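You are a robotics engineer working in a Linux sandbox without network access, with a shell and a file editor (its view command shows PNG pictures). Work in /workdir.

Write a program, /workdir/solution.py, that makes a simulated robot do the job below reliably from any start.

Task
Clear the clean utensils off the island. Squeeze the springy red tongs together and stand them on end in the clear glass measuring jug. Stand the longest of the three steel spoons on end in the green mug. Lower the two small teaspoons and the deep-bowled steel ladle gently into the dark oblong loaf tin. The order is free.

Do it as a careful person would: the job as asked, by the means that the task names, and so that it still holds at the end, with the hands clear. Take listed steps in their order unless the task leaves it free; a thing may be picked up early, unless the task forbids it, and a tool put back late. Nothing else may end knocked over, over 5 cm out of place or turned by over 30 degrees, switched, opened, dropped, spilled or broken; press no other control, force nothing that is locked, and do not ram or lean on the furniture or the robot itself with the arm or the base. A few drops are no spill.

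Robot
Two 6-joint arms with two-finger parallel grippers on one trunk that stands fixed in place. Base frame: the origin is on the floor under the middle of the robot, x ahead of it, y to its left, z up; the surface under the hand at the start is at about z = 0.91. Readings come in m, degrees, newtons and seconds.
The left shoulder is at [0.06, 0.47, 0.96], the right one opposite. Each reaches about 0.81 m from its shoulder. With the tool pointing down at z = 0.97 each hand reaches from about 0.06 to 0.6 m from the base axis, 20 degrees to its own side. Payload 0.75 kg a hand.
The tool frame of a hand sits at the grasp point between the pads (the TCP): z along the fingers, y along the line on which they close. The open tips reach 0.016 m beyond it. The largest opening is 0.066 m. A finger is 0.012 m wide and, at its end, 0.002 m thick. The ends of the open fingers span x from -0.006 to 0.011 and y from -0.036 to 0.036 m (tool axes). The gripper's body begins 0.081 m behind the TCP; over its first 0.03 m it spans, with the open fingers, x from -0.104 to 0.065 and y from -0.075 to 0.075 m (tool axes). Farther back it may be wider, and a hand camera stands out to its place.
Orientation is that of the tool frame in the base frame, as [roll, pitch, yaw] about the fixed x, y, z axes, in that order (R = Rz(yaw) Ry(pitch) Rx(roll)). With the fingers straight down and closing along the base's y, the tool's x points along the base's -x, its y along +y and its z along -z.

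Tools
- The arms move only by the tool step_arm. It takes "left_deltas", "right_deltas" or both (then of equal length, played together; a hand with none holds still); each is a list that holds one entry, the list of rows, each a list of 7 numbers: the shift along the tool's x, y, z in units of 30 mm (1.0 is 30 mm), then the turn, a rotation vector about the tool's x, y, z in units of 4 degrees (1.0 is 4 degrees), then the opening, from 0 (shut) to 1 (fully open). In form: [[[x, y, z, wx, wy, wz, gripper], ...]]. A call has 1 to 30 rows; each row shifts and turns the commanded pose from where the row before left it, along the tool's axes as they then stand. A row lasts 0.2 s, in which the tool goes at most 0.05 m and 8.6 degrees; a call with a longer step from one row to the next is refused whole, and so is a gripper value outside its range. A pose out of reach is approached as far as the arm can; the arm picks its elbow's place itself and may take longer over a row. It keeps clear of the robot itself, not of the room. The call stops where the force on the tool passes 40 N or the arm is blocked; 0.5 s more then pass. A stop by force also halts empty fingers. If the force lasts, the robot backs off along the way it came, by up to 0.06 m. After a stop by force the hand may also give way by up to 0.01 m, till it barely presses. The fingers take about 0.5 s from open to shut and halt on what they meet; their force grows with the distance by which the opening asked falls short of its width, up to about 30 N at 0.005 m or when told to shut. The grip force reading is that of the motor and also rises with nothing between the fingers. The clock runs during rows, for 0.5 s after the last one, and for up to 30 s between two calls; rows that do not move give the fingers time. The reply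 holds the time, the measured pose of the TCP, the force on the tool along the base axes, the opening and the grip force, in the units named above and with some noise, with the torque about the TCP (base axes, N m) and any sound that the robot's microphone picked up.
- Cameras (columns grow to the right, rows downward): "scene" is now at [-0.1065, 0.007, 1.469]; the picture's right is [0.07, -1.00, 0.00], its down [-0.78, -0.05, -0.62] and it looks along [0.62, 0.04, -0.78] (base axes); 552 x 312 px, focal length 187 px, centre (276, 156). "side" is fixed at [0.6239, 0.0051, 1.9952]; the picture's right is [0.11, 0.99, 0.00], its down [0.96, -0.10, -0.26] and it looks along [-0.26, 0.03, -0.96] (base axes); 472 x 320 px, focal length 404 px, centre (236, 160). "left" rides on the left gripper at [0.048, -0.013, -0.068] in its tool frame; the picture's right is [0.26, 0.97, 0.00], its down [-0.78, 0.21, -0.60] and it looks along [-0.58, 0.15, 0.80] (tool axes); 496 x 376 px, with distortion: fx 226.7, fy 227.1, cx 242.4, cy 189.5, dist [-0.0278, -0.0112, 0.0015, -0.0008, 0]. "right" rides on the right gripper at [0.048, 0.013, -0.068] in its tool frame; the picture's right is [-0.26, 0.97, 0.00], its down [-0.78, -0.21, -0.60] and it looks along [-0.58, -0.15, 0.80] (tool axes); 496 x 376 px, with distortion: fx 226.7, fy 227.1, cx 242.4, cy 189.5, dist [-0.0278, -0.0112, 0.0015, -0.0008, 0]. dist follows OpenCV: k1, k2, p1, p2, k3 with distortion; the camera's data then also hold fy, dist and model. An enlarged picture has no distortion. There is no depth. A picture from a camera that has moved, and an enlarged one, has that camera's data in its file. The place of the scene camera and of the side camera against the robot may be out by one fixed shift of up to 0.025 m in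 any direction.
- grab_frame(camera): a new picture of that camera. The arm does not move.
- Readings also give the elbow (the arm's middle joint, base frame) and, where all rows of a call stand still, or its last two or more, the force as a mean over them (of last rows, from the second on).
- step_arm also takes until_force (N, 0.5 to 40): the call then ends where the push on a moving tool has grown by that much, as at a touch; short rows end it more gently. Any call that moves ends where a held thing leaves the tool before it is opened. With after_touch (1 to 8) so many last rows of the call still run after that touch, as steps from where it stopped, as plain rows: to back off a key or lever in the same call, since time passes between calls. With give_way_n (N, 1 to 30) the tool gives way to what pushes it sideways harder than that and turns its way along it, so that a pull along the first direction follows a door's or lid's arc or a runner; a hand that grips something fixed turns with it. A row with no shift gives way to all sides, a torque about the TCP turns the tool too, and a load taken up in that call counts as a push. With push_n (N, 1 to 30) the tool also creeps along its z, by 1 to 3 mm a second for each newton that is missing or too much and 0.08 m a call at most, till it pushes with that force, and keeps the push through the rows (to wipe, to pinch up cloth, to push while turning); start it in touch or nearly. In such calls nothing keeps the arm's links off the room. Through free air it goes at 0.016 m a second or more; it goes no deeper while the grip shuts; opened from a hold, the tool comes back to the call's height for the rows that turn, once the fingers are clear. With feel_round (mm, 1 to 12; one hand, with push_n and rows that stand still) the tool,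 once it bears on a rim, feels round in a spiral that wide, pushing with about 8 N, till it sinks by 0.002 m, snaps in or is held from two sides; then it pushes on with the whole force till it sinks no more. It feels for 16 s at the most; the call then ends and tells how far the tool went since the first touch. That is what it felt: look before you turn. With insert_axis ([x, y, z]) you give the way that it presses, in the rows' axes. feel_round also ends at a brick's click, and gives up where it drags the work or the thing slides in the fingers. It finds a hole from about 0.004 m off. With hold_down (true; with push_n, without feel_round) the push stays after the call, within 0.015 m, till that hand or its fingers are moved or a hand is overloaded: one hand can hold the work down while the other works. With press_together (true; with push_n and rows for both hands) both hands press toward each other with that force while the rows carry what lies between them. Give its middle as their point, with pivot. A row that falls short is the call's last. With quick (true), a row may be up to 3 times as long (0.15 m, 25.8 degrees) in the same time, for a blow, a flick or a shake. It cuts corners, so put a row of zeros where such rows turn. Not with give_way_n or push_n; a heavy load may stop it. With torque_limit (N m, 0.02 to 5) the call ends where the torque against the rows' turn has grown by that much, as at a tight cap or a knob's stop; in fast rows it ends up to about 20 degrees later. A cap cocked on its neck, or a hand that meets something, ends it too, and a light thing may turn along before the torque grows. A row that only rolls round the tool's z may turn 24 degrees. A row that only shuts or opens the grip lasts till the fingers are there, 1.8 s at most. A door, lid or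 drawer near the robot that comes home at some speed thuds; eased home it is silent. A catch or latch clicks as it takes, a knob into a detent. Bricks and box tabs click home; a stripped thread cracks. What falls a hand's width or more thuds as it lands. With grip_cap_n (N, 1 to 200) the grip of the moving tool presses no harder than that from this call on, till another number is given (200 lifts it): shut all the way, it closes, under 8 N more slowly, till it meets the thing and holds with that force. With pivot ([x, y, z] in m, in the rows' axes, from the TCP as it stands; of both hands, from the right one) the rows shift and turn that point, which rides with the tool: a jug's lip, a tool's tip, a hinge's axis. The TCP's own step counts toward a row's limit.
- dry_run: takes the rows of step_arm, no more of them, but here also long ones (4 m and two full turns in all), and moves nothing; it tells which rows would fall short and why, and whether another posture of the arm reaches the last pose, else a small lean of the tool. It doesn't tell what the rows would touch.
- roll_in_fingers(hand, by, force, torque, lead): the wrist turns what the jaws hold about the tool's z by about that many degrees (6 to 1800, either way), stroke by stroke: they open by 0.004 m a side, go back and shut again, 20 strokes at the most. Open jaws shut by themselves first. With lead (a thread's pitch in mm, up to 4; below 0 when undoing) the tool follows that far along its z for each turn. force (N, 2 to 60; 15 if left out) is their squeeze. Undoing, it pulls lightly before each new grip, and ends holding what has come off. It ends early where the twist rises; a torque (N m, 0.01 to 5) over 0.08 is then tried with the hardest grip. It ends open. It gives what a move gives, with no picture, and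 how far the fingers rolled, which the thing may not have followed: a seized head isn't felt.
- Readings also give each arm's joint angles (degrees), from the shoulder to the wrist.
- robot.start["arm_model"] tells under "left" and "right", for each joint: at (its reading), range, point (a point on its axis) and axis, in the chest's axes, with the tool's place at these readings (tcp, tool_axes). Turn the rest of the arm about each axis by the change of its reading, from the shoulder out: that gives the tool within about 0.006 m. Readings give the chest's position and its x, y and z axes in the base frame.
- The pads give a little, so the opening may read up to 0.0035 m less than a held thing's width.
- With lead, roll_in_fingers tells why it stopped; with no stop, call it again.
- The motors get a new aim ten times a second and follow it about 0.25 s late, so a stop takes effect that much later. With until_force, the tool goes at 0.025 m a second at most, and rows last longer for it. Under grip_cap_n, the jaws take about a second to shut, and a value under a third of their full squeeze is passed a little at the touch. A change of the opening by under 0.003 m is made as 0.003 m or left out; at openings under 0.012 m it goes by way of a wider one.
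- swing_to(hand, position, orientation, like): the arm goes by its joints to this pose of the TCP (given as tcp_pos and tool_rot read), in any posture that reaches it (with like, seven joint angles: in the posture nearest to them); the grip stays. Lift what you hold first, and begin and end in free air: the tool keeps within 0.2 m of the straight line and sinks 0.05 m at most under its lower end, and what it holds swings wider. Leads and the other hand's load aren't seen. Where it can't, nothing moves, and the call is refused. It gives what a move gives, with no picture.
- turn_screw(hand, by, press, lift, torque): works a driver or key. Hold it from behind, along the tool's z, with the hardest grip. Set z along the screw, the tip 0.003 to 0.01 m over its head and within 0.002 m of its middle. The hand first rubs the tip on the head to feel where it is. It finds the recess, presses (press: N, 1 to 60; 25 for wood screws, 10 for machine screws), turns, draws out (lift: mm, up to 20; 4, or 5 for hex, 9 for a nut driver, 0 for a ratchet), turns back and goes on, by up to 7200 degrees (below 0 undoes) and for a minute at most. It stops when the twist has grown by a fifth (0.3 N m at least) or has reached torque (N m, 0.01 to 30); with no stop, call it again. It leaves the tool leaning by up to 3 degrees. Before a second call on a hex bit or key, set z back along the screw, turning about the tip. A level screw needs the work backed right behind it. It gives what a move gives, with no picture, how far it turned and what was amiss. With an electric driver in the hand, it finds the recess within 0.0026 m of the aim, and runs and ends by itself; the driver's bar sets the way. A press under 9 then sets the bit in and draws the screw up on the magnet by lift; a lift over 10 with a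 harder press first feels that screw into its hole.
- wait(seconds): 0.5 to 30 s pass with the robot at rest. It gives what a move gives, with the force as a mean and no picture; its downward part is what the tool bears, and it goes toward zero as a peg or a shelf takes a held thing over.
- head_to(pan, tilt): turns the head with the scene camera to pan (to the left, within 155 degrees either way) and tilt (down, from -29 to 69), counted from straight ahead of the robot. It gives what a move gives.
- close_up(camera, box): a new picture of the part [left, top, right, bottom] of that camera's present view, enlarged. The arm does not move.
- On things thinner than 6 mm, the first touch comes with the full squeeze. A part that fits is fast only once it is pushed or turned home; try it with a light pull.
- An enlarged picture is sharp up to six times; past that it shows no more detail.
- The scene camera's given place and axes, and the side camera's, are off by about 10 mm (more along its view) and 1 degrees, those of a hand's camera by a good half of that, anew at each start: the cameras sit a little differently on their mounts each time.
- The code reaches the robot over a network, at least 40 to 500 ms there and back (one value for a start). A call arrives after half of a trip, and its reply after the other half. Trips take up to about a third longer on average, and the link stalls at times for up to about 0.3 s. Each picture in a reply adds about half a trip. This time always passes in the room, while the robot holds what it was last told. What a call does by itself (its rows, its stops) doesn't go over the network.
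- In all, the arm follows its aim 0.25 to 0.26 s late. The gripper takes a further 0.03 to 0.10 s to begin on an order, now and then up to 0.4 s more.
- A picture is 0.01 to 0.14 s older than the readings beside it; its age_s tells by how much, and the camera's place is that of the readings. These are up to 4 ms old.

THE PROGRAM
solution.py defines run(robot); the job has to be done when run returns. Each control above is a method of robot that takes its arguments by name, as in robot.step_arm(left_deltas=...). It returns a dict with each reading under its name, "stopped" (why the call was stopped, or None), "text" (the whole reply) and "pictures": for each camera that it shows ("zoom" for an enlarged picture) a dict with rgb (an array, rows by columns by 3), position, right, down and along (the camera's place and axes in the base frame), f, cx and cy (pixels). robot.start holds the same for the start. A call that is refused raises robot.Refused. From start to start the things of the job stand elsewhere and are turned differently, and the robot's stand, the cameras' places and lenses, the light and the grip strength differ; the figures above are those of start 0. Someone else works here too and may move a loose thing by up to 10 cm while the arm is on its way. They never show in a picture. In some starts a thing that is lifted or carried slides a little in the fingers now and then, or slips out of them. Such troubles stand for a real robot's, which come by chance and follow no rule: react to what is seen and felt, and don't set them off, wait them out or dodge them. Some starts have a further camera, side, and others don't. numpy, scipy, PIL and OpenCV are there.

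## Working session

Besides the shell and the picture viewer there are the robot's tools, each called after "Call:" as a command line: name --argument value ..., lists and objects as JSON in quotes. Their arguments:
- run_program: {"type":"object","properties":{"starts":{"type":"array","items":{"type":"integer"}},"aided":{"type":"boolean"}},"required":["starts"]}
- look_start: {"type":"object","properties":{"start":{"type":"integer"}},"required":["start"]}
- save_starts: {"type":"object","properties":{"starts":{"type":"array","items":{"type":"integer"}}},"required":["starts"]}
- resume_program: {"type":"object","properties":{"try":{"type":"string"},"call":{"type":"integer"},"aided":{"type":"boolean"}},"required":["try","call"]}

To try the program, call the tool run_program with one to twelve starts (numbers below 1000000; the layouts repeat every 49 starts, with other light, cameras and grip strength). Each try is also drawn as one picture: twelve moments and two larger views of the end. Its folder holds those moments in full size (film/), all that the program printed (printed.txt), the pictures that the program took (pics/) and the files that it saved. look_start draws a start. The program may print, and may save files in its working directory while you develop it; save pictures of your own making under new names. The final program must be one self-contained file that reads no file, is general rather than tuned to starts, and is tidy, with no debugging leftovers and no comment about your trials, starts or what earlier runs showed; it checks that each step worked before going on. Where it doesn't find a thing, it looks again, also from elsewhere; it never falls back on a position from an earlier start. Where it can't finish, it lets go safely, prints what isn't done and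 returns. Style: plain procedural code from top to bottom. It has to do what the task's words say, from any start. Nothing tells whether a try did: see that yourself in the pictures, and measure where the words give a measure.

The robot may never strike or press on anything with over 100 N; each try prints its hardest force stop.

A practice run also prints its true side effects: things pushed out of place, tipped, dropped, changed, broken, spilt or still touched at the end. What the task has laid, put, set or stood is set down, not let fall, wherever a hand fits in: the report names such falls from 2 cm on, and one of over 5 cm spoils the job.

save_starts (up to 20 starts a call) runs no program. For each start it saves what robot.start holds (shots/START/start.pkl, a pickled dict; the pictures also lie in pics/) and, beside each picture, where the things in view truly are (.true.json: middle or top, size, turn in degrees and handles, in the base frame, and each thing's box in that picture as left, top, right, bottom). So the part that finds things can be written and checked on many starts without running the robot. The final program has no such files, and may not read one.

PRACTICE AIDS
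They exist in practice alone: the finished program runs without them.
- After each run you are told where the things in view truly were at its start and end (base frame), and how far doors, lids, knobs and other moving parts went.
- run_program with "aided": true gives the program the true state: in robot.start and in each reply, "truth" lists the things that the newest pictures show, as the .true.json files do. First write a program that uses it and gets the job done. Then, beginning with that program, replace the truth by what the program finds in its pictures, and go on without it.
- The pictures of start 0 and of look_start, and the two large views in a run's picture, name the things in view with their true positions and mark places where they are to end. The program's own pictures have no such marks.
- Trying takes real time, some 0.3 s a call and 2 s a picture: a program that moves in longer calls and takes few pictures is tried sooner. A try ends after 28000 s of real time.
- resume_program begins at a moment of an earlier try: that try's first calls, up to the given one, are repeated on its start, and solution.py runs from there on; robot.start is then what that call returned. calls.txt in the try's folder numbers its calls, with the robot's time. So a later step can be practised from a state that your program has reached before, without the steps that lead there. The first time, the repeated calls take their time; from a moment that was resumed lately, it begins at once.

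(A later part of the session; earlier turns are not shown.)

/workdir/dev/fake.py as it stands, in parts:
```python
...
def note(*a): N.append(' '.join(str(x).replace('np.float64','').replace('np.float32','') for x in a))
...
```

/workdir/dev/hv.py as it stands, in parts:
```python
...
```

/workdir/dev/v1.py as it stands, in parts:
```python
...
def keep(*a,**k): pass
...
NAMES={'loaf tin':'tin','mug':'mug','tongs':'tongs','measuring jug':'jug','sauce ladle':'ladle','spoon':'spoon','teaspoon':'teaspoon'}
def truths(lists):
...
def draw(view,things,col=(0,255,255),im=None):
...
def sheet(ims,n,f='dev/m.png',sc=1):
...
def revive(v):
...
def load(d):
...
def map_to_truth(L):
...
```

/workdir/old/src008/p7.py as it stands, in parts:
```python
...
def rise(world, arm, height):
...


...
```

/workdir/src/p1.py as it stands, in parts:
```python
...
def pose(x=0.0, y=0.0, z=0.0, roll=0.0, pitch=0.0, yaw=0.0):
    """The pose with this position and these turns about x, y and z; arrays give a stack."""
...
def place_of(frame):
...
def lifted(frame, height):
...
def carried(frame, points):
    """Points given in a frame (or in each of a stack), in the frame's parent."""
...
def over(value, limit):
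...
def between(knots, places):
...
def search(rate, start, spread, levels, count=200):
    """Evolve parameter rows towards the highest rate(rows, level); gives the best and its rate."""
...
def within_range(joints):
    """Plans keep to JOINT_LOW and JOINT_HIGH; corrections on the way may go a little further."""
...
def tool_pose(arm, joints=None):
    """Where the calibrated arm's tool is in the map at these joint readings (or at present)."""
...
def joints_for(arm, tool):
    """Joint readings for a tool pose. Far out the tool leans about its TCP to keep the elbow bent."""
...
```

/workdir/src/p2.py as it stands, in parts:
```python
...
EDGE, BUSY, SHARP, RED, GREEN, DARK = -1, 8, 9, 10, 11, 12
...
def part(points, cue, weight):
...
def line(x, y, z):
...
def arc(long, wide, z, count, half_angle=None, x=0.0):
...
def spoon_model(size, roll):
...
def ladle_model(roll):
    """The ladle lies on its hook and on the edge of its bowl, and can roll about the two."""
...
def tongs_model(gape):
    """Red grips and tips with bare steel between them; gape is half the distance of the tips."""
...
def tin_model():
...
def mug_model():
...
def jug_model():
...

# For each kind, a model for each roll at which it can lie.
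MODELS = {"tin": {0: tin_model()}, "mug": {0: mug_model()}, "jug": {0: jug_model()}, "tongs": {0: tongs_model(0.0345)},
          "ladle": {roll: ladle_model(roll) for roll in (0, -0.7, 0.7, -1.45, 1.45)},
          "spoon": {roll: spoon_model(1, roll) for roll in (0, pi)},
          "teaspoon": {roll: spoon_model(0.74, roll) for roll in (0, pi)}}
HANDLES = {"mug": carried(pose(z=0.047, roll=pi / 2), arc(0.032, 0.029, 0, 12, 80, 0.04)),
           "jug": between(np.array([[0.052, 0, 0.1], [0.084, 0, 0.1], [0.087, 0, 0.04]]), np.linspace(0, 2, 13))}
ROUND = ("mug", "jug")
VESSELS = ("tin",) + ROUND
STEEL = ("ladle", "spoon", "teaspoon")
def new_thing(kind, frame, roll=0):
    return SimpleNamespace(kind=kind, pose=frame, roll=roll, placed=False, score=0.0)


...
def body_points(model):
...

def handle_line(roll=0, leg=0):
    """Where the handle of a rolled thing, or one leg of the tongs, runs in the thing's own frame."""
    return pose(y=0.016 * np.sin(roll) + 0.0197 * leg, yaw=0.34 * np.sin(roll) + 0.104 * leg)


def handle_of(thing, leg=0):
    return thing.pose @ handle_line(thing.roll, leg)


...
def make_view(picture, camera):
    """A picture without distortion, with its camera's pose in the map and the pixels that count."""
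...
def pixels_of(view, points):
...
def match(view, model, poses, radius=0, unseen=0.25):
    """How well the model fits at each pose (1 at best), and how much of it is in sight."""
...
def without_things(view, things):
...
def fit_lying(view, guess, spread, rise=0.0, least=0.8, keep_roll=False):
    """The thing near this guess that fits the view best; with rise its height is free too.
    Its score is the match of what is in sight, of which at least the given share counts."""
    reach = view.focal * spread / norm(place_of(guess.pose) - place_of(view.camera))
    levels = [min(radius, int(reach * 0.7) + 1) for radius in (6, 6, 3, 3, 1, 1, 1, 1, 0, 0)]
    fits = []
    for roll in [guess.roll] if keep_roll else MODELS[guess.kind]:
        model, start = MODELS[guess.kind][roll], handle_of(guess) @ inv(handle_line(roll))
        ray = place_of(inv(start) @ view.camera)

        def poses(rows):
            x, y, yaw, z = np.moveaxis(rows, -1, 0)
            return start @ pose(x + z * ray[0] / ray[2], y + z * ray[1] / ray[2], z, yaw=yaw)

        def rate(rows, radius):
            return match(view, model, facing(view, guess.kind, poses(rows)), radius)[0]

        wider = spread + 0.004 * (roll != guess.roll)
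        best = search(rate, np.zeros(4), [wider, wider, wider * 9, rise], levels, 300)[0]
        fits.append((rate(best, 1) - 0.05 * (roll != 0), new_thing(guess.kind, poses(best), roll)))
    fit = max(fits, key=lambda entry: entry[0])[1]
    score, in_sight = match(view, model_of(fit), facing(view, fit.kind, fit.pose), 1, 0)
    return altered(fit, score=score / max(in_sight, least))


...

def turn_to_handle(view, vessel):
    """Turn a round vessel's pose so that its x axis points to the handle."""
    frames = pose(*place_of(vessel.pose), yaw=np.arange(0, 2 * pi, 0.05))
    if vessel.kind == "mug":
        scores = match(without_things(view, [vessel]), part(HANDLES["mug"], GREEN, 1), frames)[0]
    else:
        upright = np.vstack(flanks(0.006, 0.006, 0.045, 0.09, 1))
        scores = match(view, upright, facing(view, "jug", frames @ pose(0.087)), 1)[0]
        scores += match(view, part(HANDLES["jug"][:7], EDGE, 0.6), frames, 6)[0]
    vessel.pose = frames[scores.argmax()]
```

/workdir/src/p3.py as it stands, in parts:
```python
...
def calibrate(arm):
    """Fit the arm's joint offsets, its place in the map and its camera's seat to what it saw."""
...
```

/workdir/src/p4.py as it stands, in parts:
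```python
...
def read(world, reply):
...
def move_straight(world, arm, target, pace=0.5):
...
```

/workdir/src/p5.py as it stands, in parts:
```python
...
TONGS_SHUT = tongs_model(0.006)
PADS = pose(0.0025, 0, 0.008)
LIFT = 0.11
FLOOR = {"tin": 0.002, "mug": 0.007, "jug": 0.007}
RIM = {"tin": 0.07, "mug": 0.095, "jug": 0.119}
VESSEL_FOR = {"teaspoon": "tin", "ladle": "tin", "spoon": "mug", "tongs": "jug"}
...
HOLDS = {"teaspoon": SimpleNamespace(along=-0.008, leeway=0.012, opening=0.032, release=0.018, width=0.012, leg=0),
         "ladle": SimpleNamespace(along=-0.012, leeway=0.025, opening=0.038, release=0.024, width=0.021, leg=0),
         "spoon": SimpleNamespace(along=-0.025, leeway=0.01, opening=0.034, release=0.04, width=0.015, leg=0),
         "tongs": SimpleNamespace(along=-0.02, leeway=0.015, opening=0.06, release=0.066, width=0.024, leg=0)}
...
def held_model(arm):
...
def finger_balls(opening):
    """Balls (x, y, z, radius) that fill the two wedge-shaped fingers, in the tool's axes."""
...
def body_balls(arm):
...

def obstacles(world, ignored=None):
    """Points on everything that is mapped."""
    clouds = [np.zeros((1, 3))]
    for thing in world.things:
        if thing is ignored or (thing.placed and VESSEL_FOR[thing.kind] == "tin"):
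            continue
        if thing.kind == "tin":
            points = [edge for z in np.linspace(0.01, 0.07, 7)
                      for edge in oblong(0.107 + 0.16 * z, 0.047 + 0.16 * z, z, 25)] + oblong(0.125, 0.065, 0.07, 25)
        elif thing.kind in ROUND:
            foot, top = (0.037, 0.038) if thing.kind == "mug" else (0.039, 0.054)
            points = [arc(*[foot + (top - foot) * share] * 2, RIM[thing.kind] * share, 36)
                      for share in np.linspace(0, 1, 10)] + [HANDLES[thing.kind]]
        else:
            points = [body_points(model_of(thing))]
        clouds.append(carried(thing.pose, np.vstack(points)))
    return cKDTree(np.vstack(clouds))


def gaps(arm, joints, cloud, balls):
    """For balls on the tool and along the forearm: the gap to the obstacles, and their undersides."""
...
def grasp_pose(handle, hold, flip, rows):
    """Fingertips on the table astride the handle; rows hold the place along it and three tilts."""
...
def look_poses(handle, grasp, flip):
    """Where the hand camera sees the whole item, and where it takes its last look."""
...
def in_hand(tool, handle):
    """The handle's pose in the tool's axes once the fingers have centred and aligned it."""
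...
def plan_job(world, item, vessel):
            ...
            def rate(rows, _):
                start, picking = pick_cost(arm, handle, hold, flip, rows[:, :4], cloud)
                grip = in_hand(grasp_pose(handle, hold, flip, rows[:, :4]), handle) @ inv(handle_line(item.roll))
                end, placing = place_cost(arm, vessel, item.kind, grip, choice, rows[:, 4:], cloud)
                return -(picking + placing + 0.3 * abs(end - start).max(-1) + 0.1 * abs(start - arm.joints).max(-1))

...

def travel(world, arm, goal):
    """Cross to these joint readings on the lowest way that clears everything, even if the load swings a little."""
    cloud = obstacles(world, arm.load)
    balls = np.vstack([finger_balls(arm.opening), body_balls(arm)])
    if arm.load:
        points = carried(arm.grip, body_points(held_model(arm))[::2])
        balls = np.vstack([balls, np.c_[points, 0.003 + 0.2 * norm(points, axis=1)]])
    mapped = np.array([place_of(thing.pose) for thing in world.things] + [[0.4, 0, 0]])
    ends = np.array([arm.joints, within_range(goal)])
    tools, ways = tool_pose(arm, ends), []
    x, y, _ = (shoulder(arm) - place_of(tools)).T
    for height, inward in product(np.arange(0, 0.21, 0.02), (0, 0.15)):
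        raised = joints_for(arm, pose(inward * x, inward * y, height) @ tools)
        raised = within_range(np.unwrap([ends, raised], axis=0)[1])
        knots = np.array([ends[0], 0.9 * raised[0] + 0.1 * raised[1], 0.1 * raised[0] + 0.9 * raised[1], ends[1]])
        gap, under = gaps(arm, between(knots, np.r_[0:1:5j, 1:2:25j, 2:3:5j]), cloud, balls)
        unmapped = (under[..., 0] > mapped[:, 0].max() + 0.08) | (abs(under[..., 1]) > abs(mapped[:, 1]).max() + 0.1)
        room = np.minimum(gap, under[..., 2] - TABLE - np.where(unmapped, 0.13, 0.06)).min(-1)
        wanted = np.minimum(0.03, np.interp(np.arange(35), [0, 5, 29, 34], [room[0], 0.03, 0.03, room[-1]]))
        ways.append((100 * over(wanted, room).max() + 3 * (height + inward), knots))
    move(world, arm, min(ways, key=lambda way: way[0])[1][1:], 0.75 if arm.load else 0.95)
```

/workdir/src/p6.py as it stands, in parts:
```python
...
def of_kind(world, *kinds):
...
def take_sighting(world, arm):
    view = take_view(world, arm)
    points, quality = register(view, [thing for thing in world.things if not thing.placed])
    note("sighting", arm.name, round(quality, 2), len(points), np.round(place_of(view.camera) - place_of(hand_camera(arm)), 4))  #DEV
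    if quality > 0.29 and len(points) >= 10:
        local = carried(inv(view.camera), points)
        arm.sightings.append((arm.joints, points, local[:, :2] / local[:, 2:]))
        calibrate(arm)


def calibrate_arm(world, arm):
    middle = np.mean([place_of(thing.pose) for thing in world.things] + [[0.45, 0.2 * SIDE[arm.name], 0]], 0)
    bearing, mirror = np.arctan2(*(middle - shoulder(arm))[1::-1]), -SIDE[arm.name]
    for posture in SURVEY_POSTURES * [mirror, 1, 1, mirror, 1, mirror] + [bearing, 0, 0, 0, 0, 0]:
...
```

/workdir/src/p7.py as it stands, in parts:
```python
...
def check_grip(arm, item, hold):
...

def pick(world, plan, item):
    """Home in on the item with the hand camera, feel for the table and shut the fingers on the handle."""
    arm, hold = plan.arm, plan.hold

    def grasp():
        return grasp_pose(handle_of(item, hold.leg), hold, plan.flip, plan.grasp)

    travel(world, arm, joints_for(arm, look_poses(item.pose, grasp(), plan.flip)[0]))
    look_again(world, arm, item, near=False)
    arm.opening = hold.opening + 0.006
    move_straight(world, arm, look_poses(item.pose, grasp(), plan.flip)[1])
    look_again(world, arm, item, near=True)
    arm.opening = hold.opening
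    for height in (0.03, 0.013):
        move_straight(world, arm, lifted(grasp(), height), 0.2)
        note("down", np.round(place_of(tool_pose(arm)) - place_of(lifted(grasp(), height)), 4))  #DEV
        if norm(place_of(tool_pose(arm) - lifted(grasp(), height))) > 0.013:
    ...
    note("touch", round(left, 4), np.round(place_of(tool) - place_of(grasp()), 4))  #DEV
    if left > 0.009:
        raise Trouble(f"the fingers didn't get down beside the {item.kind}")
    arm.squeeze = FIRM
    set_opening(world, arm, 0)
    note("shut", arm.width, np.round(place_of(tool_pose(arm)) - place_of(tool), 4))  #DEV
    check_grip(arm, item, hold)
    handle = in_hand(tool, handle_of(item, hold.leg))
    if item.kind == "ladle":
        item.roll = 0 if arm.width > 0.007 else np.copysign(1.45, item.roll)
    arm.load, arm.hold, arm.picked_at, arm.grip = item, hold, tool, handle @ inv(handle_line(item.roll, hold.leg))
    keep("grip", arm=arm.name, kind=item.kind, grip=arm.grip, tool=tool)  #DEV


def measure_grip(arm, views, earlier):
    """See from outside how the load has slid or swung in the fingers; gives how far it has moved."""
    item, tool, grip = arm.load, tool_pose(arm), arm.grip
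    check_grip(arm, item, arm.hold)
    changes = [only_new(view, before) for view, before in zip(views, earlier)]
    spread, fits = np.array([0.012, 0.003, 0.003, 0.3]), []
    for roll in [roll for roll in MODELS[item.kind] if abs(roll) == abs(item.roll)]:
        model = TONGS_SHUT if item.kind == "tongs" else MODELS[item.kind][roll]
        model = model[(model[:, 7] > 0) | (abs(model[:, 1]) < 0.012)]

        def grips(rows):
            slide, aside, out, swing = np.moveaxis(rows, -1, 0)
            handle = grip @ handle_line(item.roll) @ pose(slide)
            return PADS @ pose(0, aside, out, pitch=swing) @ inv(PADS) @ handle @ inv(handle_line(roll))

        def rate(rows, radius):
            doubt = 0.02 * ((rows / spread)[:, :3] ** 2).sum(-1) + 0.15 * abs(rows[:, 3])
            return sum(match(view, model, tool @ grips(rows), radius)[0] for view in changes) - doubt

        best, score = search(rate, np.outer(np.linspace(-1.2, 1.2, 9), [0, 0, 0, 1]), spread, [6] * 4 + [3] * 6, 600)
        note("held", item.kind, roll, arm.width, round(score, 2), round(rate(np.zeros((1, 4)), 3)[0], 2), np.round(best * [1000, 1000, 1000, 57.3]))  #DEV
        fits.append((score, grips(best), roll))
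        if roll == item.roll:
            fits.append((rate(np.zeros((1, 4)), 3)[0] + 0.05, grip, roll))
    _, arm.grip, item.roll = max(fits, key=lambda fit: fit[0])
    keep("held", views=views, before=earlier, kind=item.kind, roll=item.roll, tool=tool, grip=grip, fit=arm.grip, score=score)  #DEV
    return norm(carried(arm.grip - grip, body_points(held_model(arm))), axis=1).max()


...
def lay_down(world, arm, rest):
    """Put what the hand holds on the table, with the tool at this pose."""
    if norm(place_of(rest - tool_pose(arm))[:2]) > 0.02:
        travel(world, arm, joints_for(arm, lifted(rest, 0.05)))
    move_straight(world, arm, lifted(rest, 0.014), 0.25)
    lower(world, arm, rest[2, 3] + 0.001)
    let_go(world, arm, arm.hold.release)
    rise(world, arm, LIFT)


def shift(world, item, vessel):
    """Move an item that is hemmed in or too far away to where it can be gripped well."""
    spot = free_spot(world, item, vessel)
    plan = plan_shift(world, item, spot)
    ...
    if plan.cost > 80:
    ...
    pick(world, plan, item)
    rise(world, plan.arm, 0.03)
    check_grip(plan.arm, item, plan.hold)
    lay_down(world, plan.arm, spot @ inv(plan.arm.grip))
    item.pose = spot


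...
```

```bash
cd /workdir; export OMP_NUM_THREADS=1; python - <<'E'
p='src/p2.py'; s=open(p).read()
a=s.index('def turn_to_handle')
s=s[:a]+'''def turn_to_handle(view, vessel):
    """Turn a round vessel's pose so that its x axis points to the handle, by all views of it so far."""
    frames = pose(*place_of(vessel.pose), yaw=np.arange(0, 2 * pi, 0.05))
    view = without_things(view, [vessel]) if vessel.kind == "mug" else view
    vessel.votes += match(view, HANDLE_MARKS[vessel.kind], frames, 1)[0]
    vessel.pose = frames[vessel.votes.argmax()]


'''
s=s.replace('''           "jug": between(np.array([[0.052, 0, 0.1], [0.084, 0, 0.1], [0.087, 0, 0.04]]), np.linspace(0, 2, 13))}
''','''           "jug": between(np.array([[0.052, 0, 0.104], [0.094, 0, 0.102], [0.09, 0, 0.032]]), np.linspace(0, 2, 13))}
SPOUT = between(np.array([[-0.047, -0.028, 0.118], [-0.069, 0, 0.114], [-0.047, 0.028, 0.118]]), np.linspace(0, 2, 10))
# The clear handle shows best at its root and its end; across from it the spout breaks the rim's circle.
HANDLE_MARKS = {"mug": part(HANDLES["mug"], GREEN, 1), "jug": np.vstack([
    part(line(np.linspace(0.056, 0.075, 6), 0, 0.095), EDGE, 1), part(arc(0.004, 0.004, 0.032, 6, x=0.085), BUSY, 1),
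    part(SPOUT, EDGE, 1), part(arc(-0.054, 0.054, 0.119, 5, 14), EDGE, -1)])}
''')
s=s.replace("placed=False, score=0.0)","placed=False, score=0.0, votes=0.0)")
open(p,'w').write(s)
p='src/p5.py'; s=open(p).read()
s=s.replace('''                      for share in np.linspace(0, 1, 10)] + [HANDLES[thing.kind]]''','''                      for share in np.linspace(0, 1, 10)] + [HANDLES[thing.kind]] + [SPOUT] * (thing.kind == "jug")''')
open(p,'w').write(s)
p='src/p6.py'; s=open(p).read()
s=s.replace('''        calibrate(arm)


def calibrate_arm''','''        calibrate(arm)
        for vessel in of_kind(world, *ROUND):
            turn_to_handle(view, vessel)


def calibrate_arm''')
open(p,'w').write(s)
E
cat > dev/jg.py <<'E'
__name__='x'
exec(open('dev/jf.py').read())
Y=np.arange(0,2*pi,0.05)
for e in D:
    out=[]
    for k in ('jug','mug'):
        t=[t for t in e['things'] if t.kind==k][0]; t.votes=0.0
        err=abs((Y-e[k]+pi)%(2*pi)-pi)
        for i,v in enumerate(e['views']):
            turn_to_handle(v,t)
            if i in (0,6,12): out.append('%s %3d %5.2f'%(k,degrees(err[t.votes.argmax()]),t.votes[err<0.25].max()-t.votes[err>0.45].max()))
    print(*out,sep=' | ')
E
python dev/jg.py
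```

```text
jug   1  1.24 | jug   1  2.51 | jug   1  8.20 | mug 138  0.00 | mug 123  0.00 | mug   6  1.65
jug   1  1.04 | jug   1  4.64 | jug   1 10.60 | mug  17  0.00 | mug  17  0.00 | mug   0  0.06
jug   1  0.71 | jug   1  1.09 | jug   1  7.60 | mug  29  0.00 | mug  29  0.00 | mug  12  0.00
jug   1  1.12 | jug   1  2.77 | jug   1  7.90 | mug 138  0.00 | mug 120  0.00 | mug   6  1.63
jug   1  1.03 | jug   1  4.47 | jug   1  9.19 | mug   4  0.02 | mug   4  0.02 | mug   7  0.78
jug   0  1.35 | jug   0  5.61 | jug   0  9.34 | mug   6  0.53 | mug   6  0.40 | mug   4  0.60
jug   1  1.01 | jug   1  4.10 | jug   1  8.17 | mug   1  0.29 | mug   1  0.50 | mug   4  1.24
jug   2  0.05 | jug   0  2.46 | jug   3  6.30 | mug   5  0.53 | mug   5  0.53 | mug   2  0.62
jug   1  0.92 | jug   1  3.00 | jug   1  5.38 | mug  15  0.00 | mug  15  0.00 | mug   6  0.00
jug   1  0.76 | jug   1  4.16 | jug   1  8.12 | mug   3  0.37 | mug   3  0.37 | mug   9  0.75
jug   1  0.83 | jug   1  5.30 | jug   1  7.45 | mug   0  0.07 | mug   0  0.07 | mug   3  0.08
jug   4  0.53 | jug   1  2.72 | jug   1  7.98 | mug   6  0.40 | mug   6  0.40 | mug   6  0.54
jug   1  0.95 | jug   1  3.30 | jug   1  6.87 | mug  31  0.00 | mug  31  0.00 | mug  62 -0.37
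jug   1  1.14 | jug   1  2.47 | jug   1  5.68 | mug   1  0.15 | mug   1  0.13 | mug   1  0.32
```

```bash
cd /workdir; export OMP_NUM_THREADS=1; sed -i 's/        for vessel in of_kind(world, \*ROUND):\n            turn_to_handle(view, vessel)//' src/p6.py; python - <<'E'
p='src/p6.py'; s=open(p).read()
s=s.replace('''        for vessel in of_kind(world, *ROUND):
            turn_to_handle(view, vessel)
''','''        for jug in of_kind(world, "jug"):
            turn_to_handle(view, jug)
''')
open(p,'w').write(s)
E
cat > dev/jm.py <<'E'
exec(open('dev/v1.py').read())
Y=np.arange(0,2*pi,0.05)
for d in sorted(glob.glob('runs/009*')+glob.glob('runs/01*')):
    try: L=load(d)
    except Exception: continue
    C=[l for l in L if l[0]!='keep']
    K=[l[2] for l in L if l[0]=='keep' and l[1]=='map'][0]; M=K['things']; T=truths([l[2].get('truth',[]) for l in L[:12] if l[0]!='keep'])
    n=[int(l.split()[0]) for l in open(d+'/notes.txt') if ' find mug' in l][0]
    v=make_view(C[n-1][2]['pictures']['zoom'],K['head'])
    t=[t for t in M if t.kind=='mug'][0]; u=[t for t in T if t.kind=='mug'][0]; y=np.arctan2(u.pose[1,0],u.pose[0,0]); t.votes=0.0
    turn_to_handle(v,t); err=abs((Y-y+pi)%(2*pi)-pi)
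    print(d,'%4d %3d %5.2f'%(degrees(y),degrees(err[t.votes.argmax()]),t.votes[err<0.25].max()-t.votes[err>0.45].max()))
E
python dev/jm.py; python - <<'E'
import json,glob
Y={}
for f in glob.glob('shots/*/pics/*.true.json')+glob.glob('shots/*/*.true.json'):
    s=int(f.split('/')[1]); d=json.load(open(f)); d=d if isinstance(d,list) else d.get('things',d)
    for t in d:
        if t['name']=='mug': Y[s%49]=int(t['yaw'])
print(sorted(Y.items(),key=lambda x:x[1]))
E
```

```text
runs/009_start0  138   0  0.35
runs/009_start16   17  17  0.00
runs/009_start33   29  29  0.00
runs/010_start0  138   0  0.34
runs/010_start15  151   0  0.24
runs/010_start2 -112   4  0.58
runs/010_start20  142   1  0.39
runs/010_start41  -99   5  0.48
runs/010_start43   15  15  0.00
runs/011_start54  -59   6  0.32
runs/011_start59   95   6  0.64
runs/011_start61   92   6  0.41
runs/011_start67  -31   2  0.28
runs/011_start70   43   1  0.28
[(26, -179), (28, -176), (31, -131), (2, -112), (3, -108), (48, -105), (41, -99), (14, -97), (6, -95), (46, -91), (25, -91), (47, -76), (7, -72), (42, -65), (35, -65), (5, -60), (39, -52), (18, -31), (23, 4), (34, 10), (11, 13), (32, 14), (43, 16), (16, 17), (33, 30), (8, 35), (22, 35), (21, 44), (40, 51), (17, 78), (27, 79), (44, 89), (12, 92), (19, 93), (10, 95), (29, 101), (36, 105), (13, 106), (45, 115), (1, 118), (4, 126), (0, 138), (20, 142), (15, 151), (9, 152), (37, 156), (38, 173), (24, 174), (30, 176)]
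```

```bash
cd /workdir; export OMP_NUM_THREADS=1; grep -n "handle_line\|MODELS\[" src/*.py | cut -c1-170; python - <<'E'
def sub(p,*pairs):
    s=open(p).read()
    for a,b in pairs:
        assert s.count(a)==1,(p,a,s.count(a))
        s=s.replace(a,b)
    open(p,'w').write(s)
sub('src/p2.py',
('''# For each kind, a model for each roll at which it can lie.
MODELS = {"tin": {0: tin_model()}, "mug": {0: mug_model()}, "jug": {0: jug_model()}, "tongs": {0: tongs_model(0.0345)},
          "ladle": {roll: ladle_model(roll) for roll in (0, -0.7, 0.7, -1.45, 1.45)},
          "spoon": {roll: spoon_model(1, roll) for roll in (0, pi)},
          "teaspoon": {roll: spoon_model(0.74, roll) for roll in (0, pi)}}
''','''# The rolls about its length at which a thing can lie, and a model for each roll that it can have.
SIDEWAYS = (-1.45, 1.45)
LYING = {"ladle": (0, -0.7, 0.7) + SIDEWAYS, "spoon": (0, pi), "teaspoon": (0, pi)}
MODELS = {"tin": {0: tin_model()}, "mug": {0: mug_model()}, "jug": {0: jug_model()}, "tongs": {0: tongs_model(0.0345)},
          "ladle": {roll: ladle_model(roll) for roll in LYING["ladle"]},
          "spoon": {roll: spoon_model(1, roll) for roll in LYING["spoon"] + SIDEWAYS},
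          "teaspoon": {roll: spoon_model(0.74, roll) for roll in LYING["teaspoon"] + SIDEWAYS}}
'''),
('''def handle_line(roll=0, leg=0):
    """Where the handle of a rolled thing, or one leg of the tongs, runs in the thing's own frame."""
    return pose(y=0.016 * np.sin(roll) + 0.0197 * leg, yaw=0.34 * np.sin(roll) + 0.104 * leg)


def handle_of(thing, leg=0):
    return thing.pose @ handle_line(thing.roll, leg)
''','''def handle_line(kind, roll, leg=0):
    """Where the bent handle of a rolled thing, or one leg of the tongs, runs in the thing's own frame."""
    bend = np.sin(roll) * (1 if kind == "ladle" else -0.32)
    return pose(y=0.016 * bend + 0.0197 * leg, yaw=0.34 * bend + 0.104 * leg)


def handle_of(thing, leg=0):
    return thing.pose @ handle_line(thing.kind, thing.roll, leg)
'''),
('''    fits = []
    for roll in [guess.roll] if keep_roll else MODELS[guess.kind]:
        model, start = MODELS[guess.kind][roll], handle_of(guess) @ inv(handle_line(roll))
''','''    rolls, fits = LYING.get(guess.kind, [0]), []
    for roll in [guess.roll] if keep_roll and guess.roll in rolls else rolls:
        model, start = MODELS[guess.kind][roll], handle_of(guess) @ inv(handle_line(guess.kind, roll))
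'''))
sub('src/p5.py',
('''                grip = in_hand(grasp_pose(handle, hold, flip, rows[:, :4]), handle) @ inv(handle_line(item.roll))
''','''                grip = in_hand(grasp_pose(handle, hold, flip, rows[:, :4]), handle) @ inv(handle) @ item.pose
'''),
('''LIFT = 0.11
''','''LIFT = 0.11
SIDESTEPS = np.vstack([np.zeros((1, 3)), arc(0.025, 0.025, 0, 12), arc(0.05, 0.05, 0, 12)])
'''),
('''def obstacles(world, ignored=None):''','''def hand_balls(arm, swing=0.0):
    """Balls that fill the hand and its load, with room for the load to swing by this angle."""
    balls = np.vstack([finger_balls(arm.opening), body_balls(arm)])
    if arm.load:
        points = carried(arm.grip, body_points(held_model(arm))[::2])
        balls = np.vstack([balls, np.c_[points, 0.003 + swing * norm(points, axis=1)]])
    return balls


def obstacles(world, ignored=None):'''),
('''def travel(world, arm, goal):
    """Cross to these joint readings on the lowest way that clears everything, even if the load swings a little."""
    cloud = obstacles(world, arm.load)
    balls = np.vstack([finger_balls(arm.opening), body_balls(arm)])
    if arm.load:
        points = carried(arm.grip, body_points(held_model(arm))[::2])
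        balls = np.vstack([balls, np.c_[points, 0.003 + 0.2 * norm(points, axis=1)]])
''','''def sidestep(world, arm, item, balls, tool, way):
    """How far aside a way up from this tool pose (a list of shifts) must run to clear rims and handles."""
    places = np.linspace(0, len(way), 10 * len(way))
    shifts = np.array([between(np.vstack([[0, 0, 0], step + way]), places) for step in SIDESTEPS])
    joints = within_range(joints_for(arm, pose(*np.moveaxis(shifts, -1, 0)) @ tool))
    gap = gaps(arm, joints, obstacles(world, item), balls)[0]
    lack = over(np.minimum(gap[:, :1], 0.018), gap).max((1, 2))
    best = np.argmin(lack + 0.25 * norm(SIDESTEPS, axis=1))
    note("sidestep", np.round(SIDESTEPS[best], 3), round(lack[0], 4), round(lack[best], 4), round(gap[0].min(), 4), round(gap[best].min(), 4))  #DEV
    return SIDESTEPS[best]


def travel(world, arm, goal):
    """Cross to these joint readings on the lowest way that clears everything."""
    cloud, balls = obstacles(world, arm.load), hand_balls(arm, 0.2)
'''))
sub('src/p7.py',
('''    travel(world, arm, joints_for(arm, look_poses(item.pose, grasp(), plan.flip)[0]))
''','''    far, near = look_poses(item.pose, grasp(), plan.flip)
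    balls = np.vstack([hand_balls(arm), finger_balls(hold.opening)])
    travel(world, arm, joints_for(arm, pose(*sidestep(world, arm, item, balls, near, [place_of(far - near)])) @ far))
'''),
('''def pick(world, plan, item):''','''def rolls_in_hand(arm, item):
    """A flat handle is held by its edges or, if the fingers are nearly shut, by its faces."""
    if item.kind in STEEL and arm.width < 0.3 * HOLDS[item.kind].width:
        return SIDEWAYS
    return [pi if item.roll == pi else 0]


def pick(world, plan, item):'''),
('''    if item.kind == "ladle":
        item.roll = 0 if arm.width > 0.007 else np.copysign(1.45, item.roll)
    arm.load, arm.hold, arm.picked_at, arm.grip = item, hold, tool, handle @ inv(handle_line(item.roll, hold.leg))
    keep("grip", arm=arm.name, kind=item.kind, grip=arm.grip, tool=tool)  #DEV
''','''    item.roll = min(rolls_in_hand(arm, item), key=lambda roll: abs(roll - item.roll))
    arm.load, arm.hold, arm.picked_at = item, hold, tool
    arm.grip = handle @ inv(handle_line(item.kind, item.roll, hold.leg))
    keep("grip", arm=arm.name, kind=item.kind, grip=arm.grip, tool=tool)  #DEV


def lift(world, arm, height):
    """Raise the load off the table, first drawing it out from under a rim or a handle if need be."""
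    tool = tool_pose(arm)
    aside = pose(*sidestep(world, arm, arm.load, hand_balls(arm), tool, line(0, 0, [0.012, height])))
    if place_of(aside).any():
        move_straight(world, arm, lifted(aside @ tool, 0.012), 0.2)
    move_straight(world, arm, lifted(aside @ tool, height), 0.4)
    check_grip(arm, arm.load, arm.hold)
'''),
('''    rise(world, plan.arm, 0.03)
    check_grip(plan.arm, item, plan.hold)
''','''    lift(world, plan.arm, 0.03)
'''),
('''    rise(world, arm, LIFT)
    measure_grip(''','''    lift(world, arm, LIFT)
    measure_grip('''),
('''    """See from outside how the load has slid or swung in the fingers; gives how far it has moved."""''','''    """See from outside how the load has slid, swung or rolled in the fingers; gives how far it has moved."""'''),
('''    spread, fits = np.array([0.012, 0.003, 0.003, 0.3]), []
    for roll in [roll for roll in MODELS[item.kind] if abs(roll) == abs(item.roll)]:
''','''    handle, fits = grip @ handle_line(item.kind, item.roll), []
    starts = [(slide, 0, 0, swing, 0) for slide in (-0.02, 0, 0.025, 0.05) for swing in np.linspace(-1.2, 1.2, 9)]
    for roll in rolls_in_hand(arm, item):
'''),
('''            slide, aside, out, swing = np.moveaxis(rows, -1, 0)
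            handle = grip @ handle_line(item.roll) @ pose(slide)
            return PADS @ pose(0, aside, out, pitch=swing) @ inv(PADS) @ handle @ inv(handle_line(roll))
''','''            slide, aside, out, swing, skew = np.moveaxis(rows, -1, 0)
            slip = pose(0, aside, out, pitch=swing) @ inv(PADS) @ handle
            slip[..., :3, :3] = slip[..., :3, :3] @ pose(yaw=skew)[..., :3, :3]
            return PADS @ slip @ pose(slide) @ inv(handle_line(item.kind, roll))
'''),
('''            doubt = 0.02 * ((rows / spread)[:, :3] ** 2).sum(-1) + 0.15 * abs(rows[:, 3])
''','''            doubt = abs(rows) @ [2.5, 0, 0, 0.15, 0.7] + 2200 * (rows[:, 1:3] ** 2).sum(-1)
'''),
('''        best, score = search(rate, np.outer(np.linspace(-1.2, 1.2, 9), [0, 0, 0, 1]), spread, [6] * 4 + [3] * 6, 600)
        note("held", item.kind, roll, arm.width, round(score, 2), round(rate(np.zeros((1, 4)), 3)[0], 2), np.round(best * [1000, 1000, 1000, 57.3]))  #DEV
''','''        best, score = search(rate, starts, [0.015, 0.003, 0.003, 0.3, 0.05], [6] * 5 + [3] * 7, 900)
        note("held", item.kind, roll, arm.width, round(score, 2), round(rate(np.zeros((1, 5)), 3)[0], 2), np.round(best * [1000, 1000, 1000, 57.3, 57.3]))  #DEV
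'''),
('''            fits.append((rate(np.zeros((1, 4)), 3)[0] + 0.05, grip, roll))''','''            fits.append((rate(np.zeros((1, 5)), 3)[0] + 0.05, grip, roll))'''))
E
```

```text
src/p2.py:134:    return MODELS[thing.kind][thing.roll]
src/p2.py:141:def handle_line(roll=0, leg=0):
src/p2.py:147:    return thing.pose @ handle_line(thing.roll, leg)
src/p2.py:281:    for roll in [guess.roll] if keep_roll else MODELS[guess.kind]:
src/p2.py:282:        model, start = MODELS[guess.kind][roll], handle_of(guess) @ inv(handle_line(roll))
src/p2.py:343:    scores = np.array([match(view, MODELS[kind][0], upright @ pose(yaw=yaw), 2)[0] for yaw in yaws])
src/p5.py:166:                grip = in_hand(grasp_pose(handle, hold, flip, rows[:, :4]), handle) @ inv(handle_line(item.roll))
src/p7.py:53:    arm.load, arm.hold, arm.picked_at, arm.grip = item, hold, tool, handle @ inv(handle_line(item.roll, hold.leg))
src/p7.py:63:    for roll in [roll for roll in MODELS[item.kind] if abs(roll) == abs(item.roll)]:
src/p7.py:64:        model = TONGS_SHUT if item.kind == "tongs" else MODELS[item.kind][roll]
src/p7.py:69:            handle = grip @ handle_line(item.roll) @ pose(slide)
src/p7.py:70:            return PADS @ pose(0, aside, out, pitch=swing) @ inv(PADS) @ handle @ inv(handle_line(roll))
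```

```bash
cd /workdir; export OMP_NUM_THREADS=1; cat > dev/ed.py <<'E'
def sub(p,*pairs):
    s=open(p).read()
    for a,b in pairs:
        assert s.count(a)==1,(p,a,s.count(a))
        s=s.replace(a,b)
    open(p,'w').write(s)
E
python - <<'E'
exec(open('dev/ed.py').read())
sub('src/p7.py',('''            slip = pose(0, aside, out, pitch=swing) @ inv(PADS) @ handle
            slip[..., :3, :3] = slip[..., :3, :3] @ pose(yaw=skew)[..., :3, :3]
            return PADS @ slip @ pose(slide) @ inv(handle_line(item.kind, roll))
''','''            slip = PADS @ pose(0, aside, out, pitch=swing) @ pose(yaw=skew) @ inv(PADS)
            return slip @ handle @ pose(slide) @ inv(handle_line(item.kind, roll))
'''))
E
cat > dev/hm.py <<'E'
# redo measure_grip on the records: python dev/hm.py half glob [draw idx]
exec(open('dev/v1.py').read())
def note(*a): pass
ims=[]
for d in sorted(sum([glob.glob(g) for g in sys.argv[2].split(',')],[]))[int(sys.argv[1][0])::int(sys.argv[1][1])]:
    try: L=load(d)
    except Exception: continue
    X=map_to_truth(L); n=0; T=[]; carry=None
    for l in L:
        if l[0]!='keep':
            n+=1; r=l[2]
            if 'left_width' in r: last=r
            if r.get('truth'): T=r['truth']+T[:40]
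            continue
        if l[1]=='grip': name=l[2]['arm']; carry=None; prev_roll=None
        if l[1]=='held':
            h=l[2]; kind=h['kind']; item=new_thing(kind,np.eye(4),h['roll'])
            arm=SimpleNamespace(load=item,grip=h['grip'],width=last[name+'_width'],hold=HOLDS[kind])
            if carry is not None: arm.grip,item.roll=carry
            tool_pose=lambda a:h['tool']
            t0=time.time(); moved=measure_grip(arm,[revive(v) for v in h['views']],[revive(v) for v in h['before']]); carry=arm.grip,item.roll
            def err(g,roll):
                m=TONGS_SHUT if kind=='tongs' else MODELS[kind][roll]; P=body_points(m); c=carried(X@h['tool']@g,[(P.min(0)+P.max(0))/2])[0]
                t=min([t for t in T[:12] if NAMES.get(t['name'])==kind and 'centre' in t and t['centre'][2]>0.96],key=lambda t:norm(t['centre']-c),default=None)
                return (c-t['centre'])*1000 if t else np.zeros(3)
            print(d[5:],n,kind,'w%.1f'%(arm.width*1000),'roll %.1f'%item.roll,'moved %.0f'%(moved*1000),'old',np.round(err(h['fit'],h['roll'])),'new',np.round(err(arm.grip,item.roll)),'diff %.0f'%(1000*norm(carried(arm.grip-h['fit'],[[0.09,0,0.01],[-0.09,0,0.01]]),axis=1).max()),'%.1fs'%(time.time()-t0))
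            if len(sys.argv)>3 and n in eval(sys.argv[3]):
                for v in h['views']:
                    im=v.rgb[:,:,::-1].copy()
                    for u in pixels_of(v,carried(h['tool']@arm.grip,body_points(held_model(arm)))): cv2.circle(im,(int(u[0]),int(u[1])),1,(0,255,255),-1)
                    ims.append(im)
            for v in h['views']+h['before']: del v.cues; v.widened={}
if ims: sheet(ims,2,sc=1.3)
E
(python dev/hm.py 02 'runs/009*,runs/01*' > /tmp/a.txt & python dev/hm.py 12 'runs/009*,runs/01*' > /tmp/b.txt; wait); cat /tmp/a.txt /tmp/b.txt | awk '{d=$(NF-1); if (d>=6 || $6!="0.0" || $8>=12) print}'; cat /tmp/a.txt /tmp/b.txt | wc -l
```

```text
009_start0 107 teaspoon w5.2 roll 0.0 moved 18 old [-2.  1. -3.] new [-2.  2. -3.] diff 3 0.4s
009_start33 82 teaspoon w2.0 roll -1.4 moved 11 old [ 2. -1. -3.] new [-1. -0. -2.] diff 13 0.9s
009_start33 85 teaspoon w2.0 roll -1.4 moved 8 old [2. 2. 0.] new [1. 2. 3.] diff 7 0.8s
009_start33 176 ladle w12.3 roll 0.0 moved 14 old [-2. -3. -0.] new [-2. -3. -1.] diff 9 0.7s
009_start33 179 ladle w12.3 roll 0.0 moved 6 old [-0.  0.  2.] new [-2. -5. -1.] diff 10 0.6s
010_start15 159 ladle w12.6 roll 0.0 moved 9 old [-1. -5. -4.] new [-2. -4. -4.] diff 6 0.6s
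010_start15 162 ladle w12.6 roll 0.0 moved 0 old [-0. -6. -1.] new [-3. -6. -0.] diff 9 0.5s
010_start20 106 teaspoon w1.9 roll 1.4 moved 17 old [ 4. -3. -2.] new [ 2. -2.  2.] diff 19 0.8s
010_start20 183 ladle w1.9 roll 1.4 moved 6 old [13.  1. 10.] new [12.  1. 11.] diff 1 0.8s
010_start20 186 ladle w1.9 roll 1.4 moved 9 old [ 7. 10. 10.] new [ 6.  9. 11.] diff 3 0.8s
010_start43 152 teaspoon w5.5 roll 0.0 moved 5 old [-0. -2. -2.] new [ 1. -1. -2.] diff 6 0.7s
011_start67 70 teaspoon w5.1 roll 0.0 moved 7 old [ 1.  1. -5.] new [ 0.  1. -4.] diff 9 0.6s
011_start67 120 teaspoon w1.6 roll 1.4 moved 17 old [-2. -3.  2.] new [-0.  1.  6.] diff 16 0.7s
011_start67 124 teaspoon w1.6 roll 1.4 moved 11 old [-3. -2. -1.] new [-0. -4. -0.] diff 19 0.8s
011_start67 202 spoon w1.2 roll -1.4 moved 153 old [-25.   5.  48.] new [-0. -6.  3.] diff 58 1.0s
011_start67 205 spoon w1.1 roll -1.4 moved 0 old [  3. -11.  47.] new [ 3. -5.  4.] diff 48 0.9s
009_start16 265 tongs w12.1 roll 0.0 moved 13 old [-4.  2.  6.] new [-3.  3.  6.] diff 1 0.6s
010_start0 106 teaspoon w5.6 roll 0.0 moved 0 old [ 0.  3. -4.] new [-0.  0.  3.] diff 26 0.6s
010_start0 109 teaspoon w5.6 roll 0.0 moved 2 old [ 1. -2. -7.] new [-1. -1.  1.] diff 26 0.7s
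010_start0 145 ladle w12.2 roll 0.0 moved 4 old [-2. -4. -0.] new [-3. -5. -2.] diff 7 0.7s
010_start2 213 tongs w12.0 roll 0.0 moved 12 old [ 1. -4.  8.] new [ 2. -5.  8.] diff 2 0.6s
011_start59 140 ladle w12.5 roll 0.0 moved 7 old [ 1. -7.  2.] new [ 1. -7. -0.] diff 7 0.7s
011_start59 143 ladle w12.3 roll 0.0 moved 5 old [ 2. -3.  1.] new [-2. -3. -1.] diff 8 0.7s
011_start70 141 ladle w12.2 roll 0.0 moved 12 old [-3. -5.  0.] new [-3. -5. -1.] diff 2 0.6s
143
```

```bash
cd /workdir; export OMP_NUM_THREADS=1; grep held runs/010_start0/notes.txt; python dev/hm.py 01 runs/010_start0 '[106,109]' | head -4; cp dev/m.png dev/m1.png; python dev/hv.py runs/010_start0 2 3; python - <<'E'
import cv2,numpy as np
a,b=cv2.imread('dev/m1.png'),cv2.imread('dev/m.png'); b=cv2.resize(b,a.shape[1::-1]); cv2.imwrite('dev/m.png',cv2.resize(np.vstack([a,b]),None,fx=.9,fy=.9))
E
```

```text
67 held teaspoon 0 0.0044 1.29 1.27 [2. 1. 0. 1.]
70 held teaspoon 0 0.0044 0.98 0.88 [ 1.  3. -1.  1.]
103 held teaspoon 0 0.0056 1.12 1.04 [1. 1. 3. 1.]
106 held teaspoon 0 0.0056 1.13 1.06 [-0. -1.  9. 11.]
109 held teaspoon 0 0.0056 1.21 1.13 [-1.  1.  2. -1.]
142 held ladle 0 0.0122 1.3 1.18 [-1.  0.  1. -3.]
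145 held ladle 0 0.0122 1.03 0.92 [ 2. -1.  1.  2.]
177 held spoon 0 0.0089 1.29 1.01 [-4.  2. -2.  1.]
180 held spoon 0 0.0089 1.09 0.77 [-1. -0.  3. -1.]
213 held tongs 0 0.0115 1.03 0.98 [ 4.  1. -1. -0.]
216 held tongs 0 0.0115 0.99 0.89 [-5. -0. -0.  1.]
010_start0 67 teaspoon w4.4 roll 0.0 moved 0 old [-2.  0.  1.] new [-2.  0.  1.] diff 0 0.8s
010_start0 70 teaspoon w4.4 roll 0.0 moved 4 old [-4.  0. -1.] new [-3.  0. -2.] diff 1 0.6s
010_start0 103 teaspoon w5.6 roll 0.0 moved 3 old [-3. -0. -1.] new [-3. -1. -0.] diff 4 0.6s
010_start0 106 teaspoon w5.6 roll 0.0 moved 3 old [ 0.  3. -4.] new [-1. -2.  2.] diff 27 0.7s
[(0, 'teaspoon'), (1, 'teaspoon'), (2, 'teaspoon'), (3, 'teaspoon'), (4, 'teaspoon'), (5, 'ladle'), (6, 'ladle'), (7, 'spoon'), (8, 'spoon'), (9, 'tongs'), (10, 'tongs')]
```

View /workdir/dev/m.png

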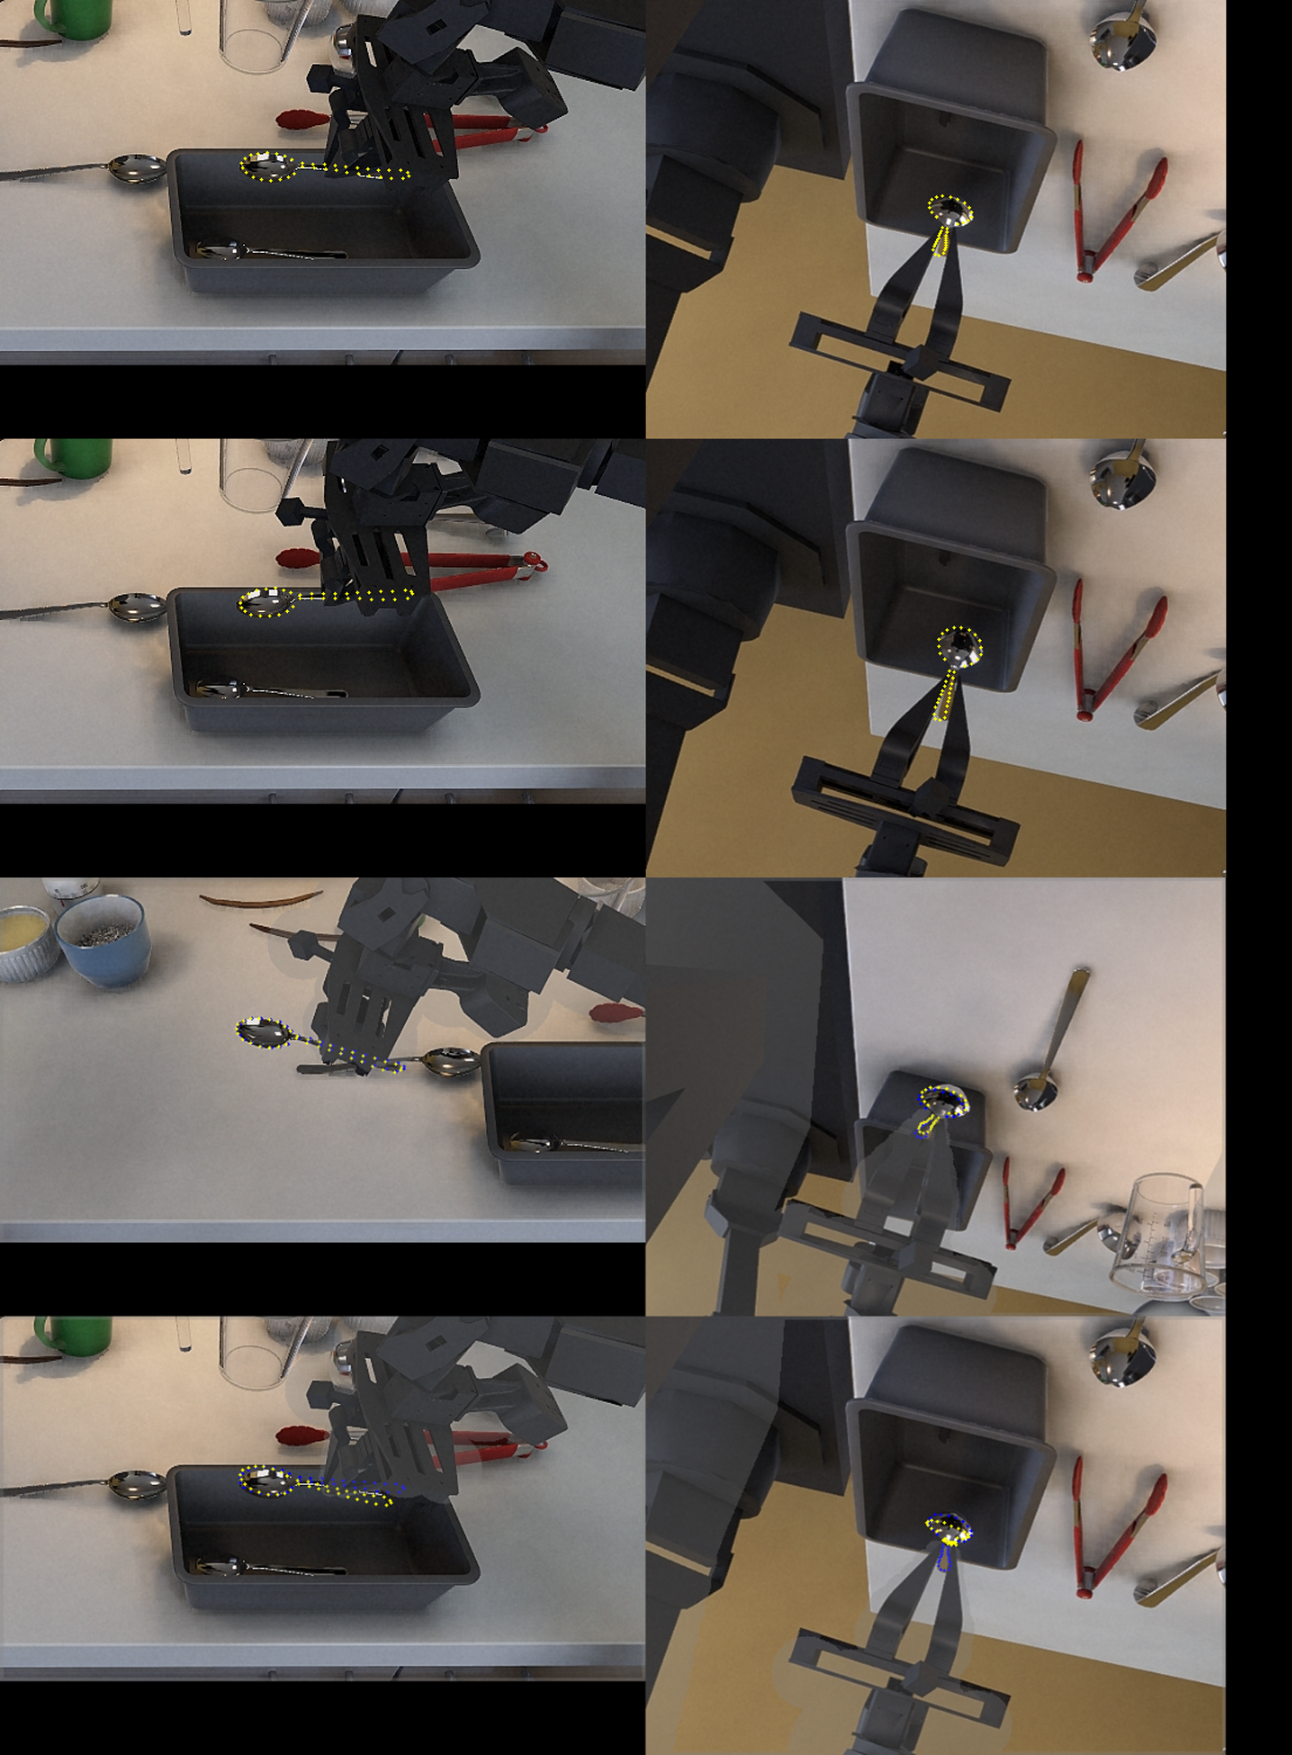

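```bash
cd /workdir; export OMP_NUM_THREADS=1; cat > dev/iv.py <<'E'
# inside views: python dev/iv.py kind globs
exec(open('dev/v1.py').read())
def note(*a): N.append(a)
ims=[]
for d in sorted(sum([glob.glob(g) for g in sys.argv[2].split(',')],[])):
    try: L=load(d)
    except Exception: continue
    for l in L:
        if l[0]=='keep' and l[1]=='inside' and l[2]['kind']==sys.argv[1]:
            h=l[2]; item=new_thing(h['kind'],h['pose'],h['roll'])
            for v in h['views']:
                im=draw(v,[item]); cv2.putText(im,'%s %.2f'%(d[5:],h['score']),(5,20),0,0.7,(0,0,255),2); ims.append(im)
sheet(ims,6,sc=0.55)
E
python dev/iv.py spoon 'runs/01*'
```

```text
(no output)
```

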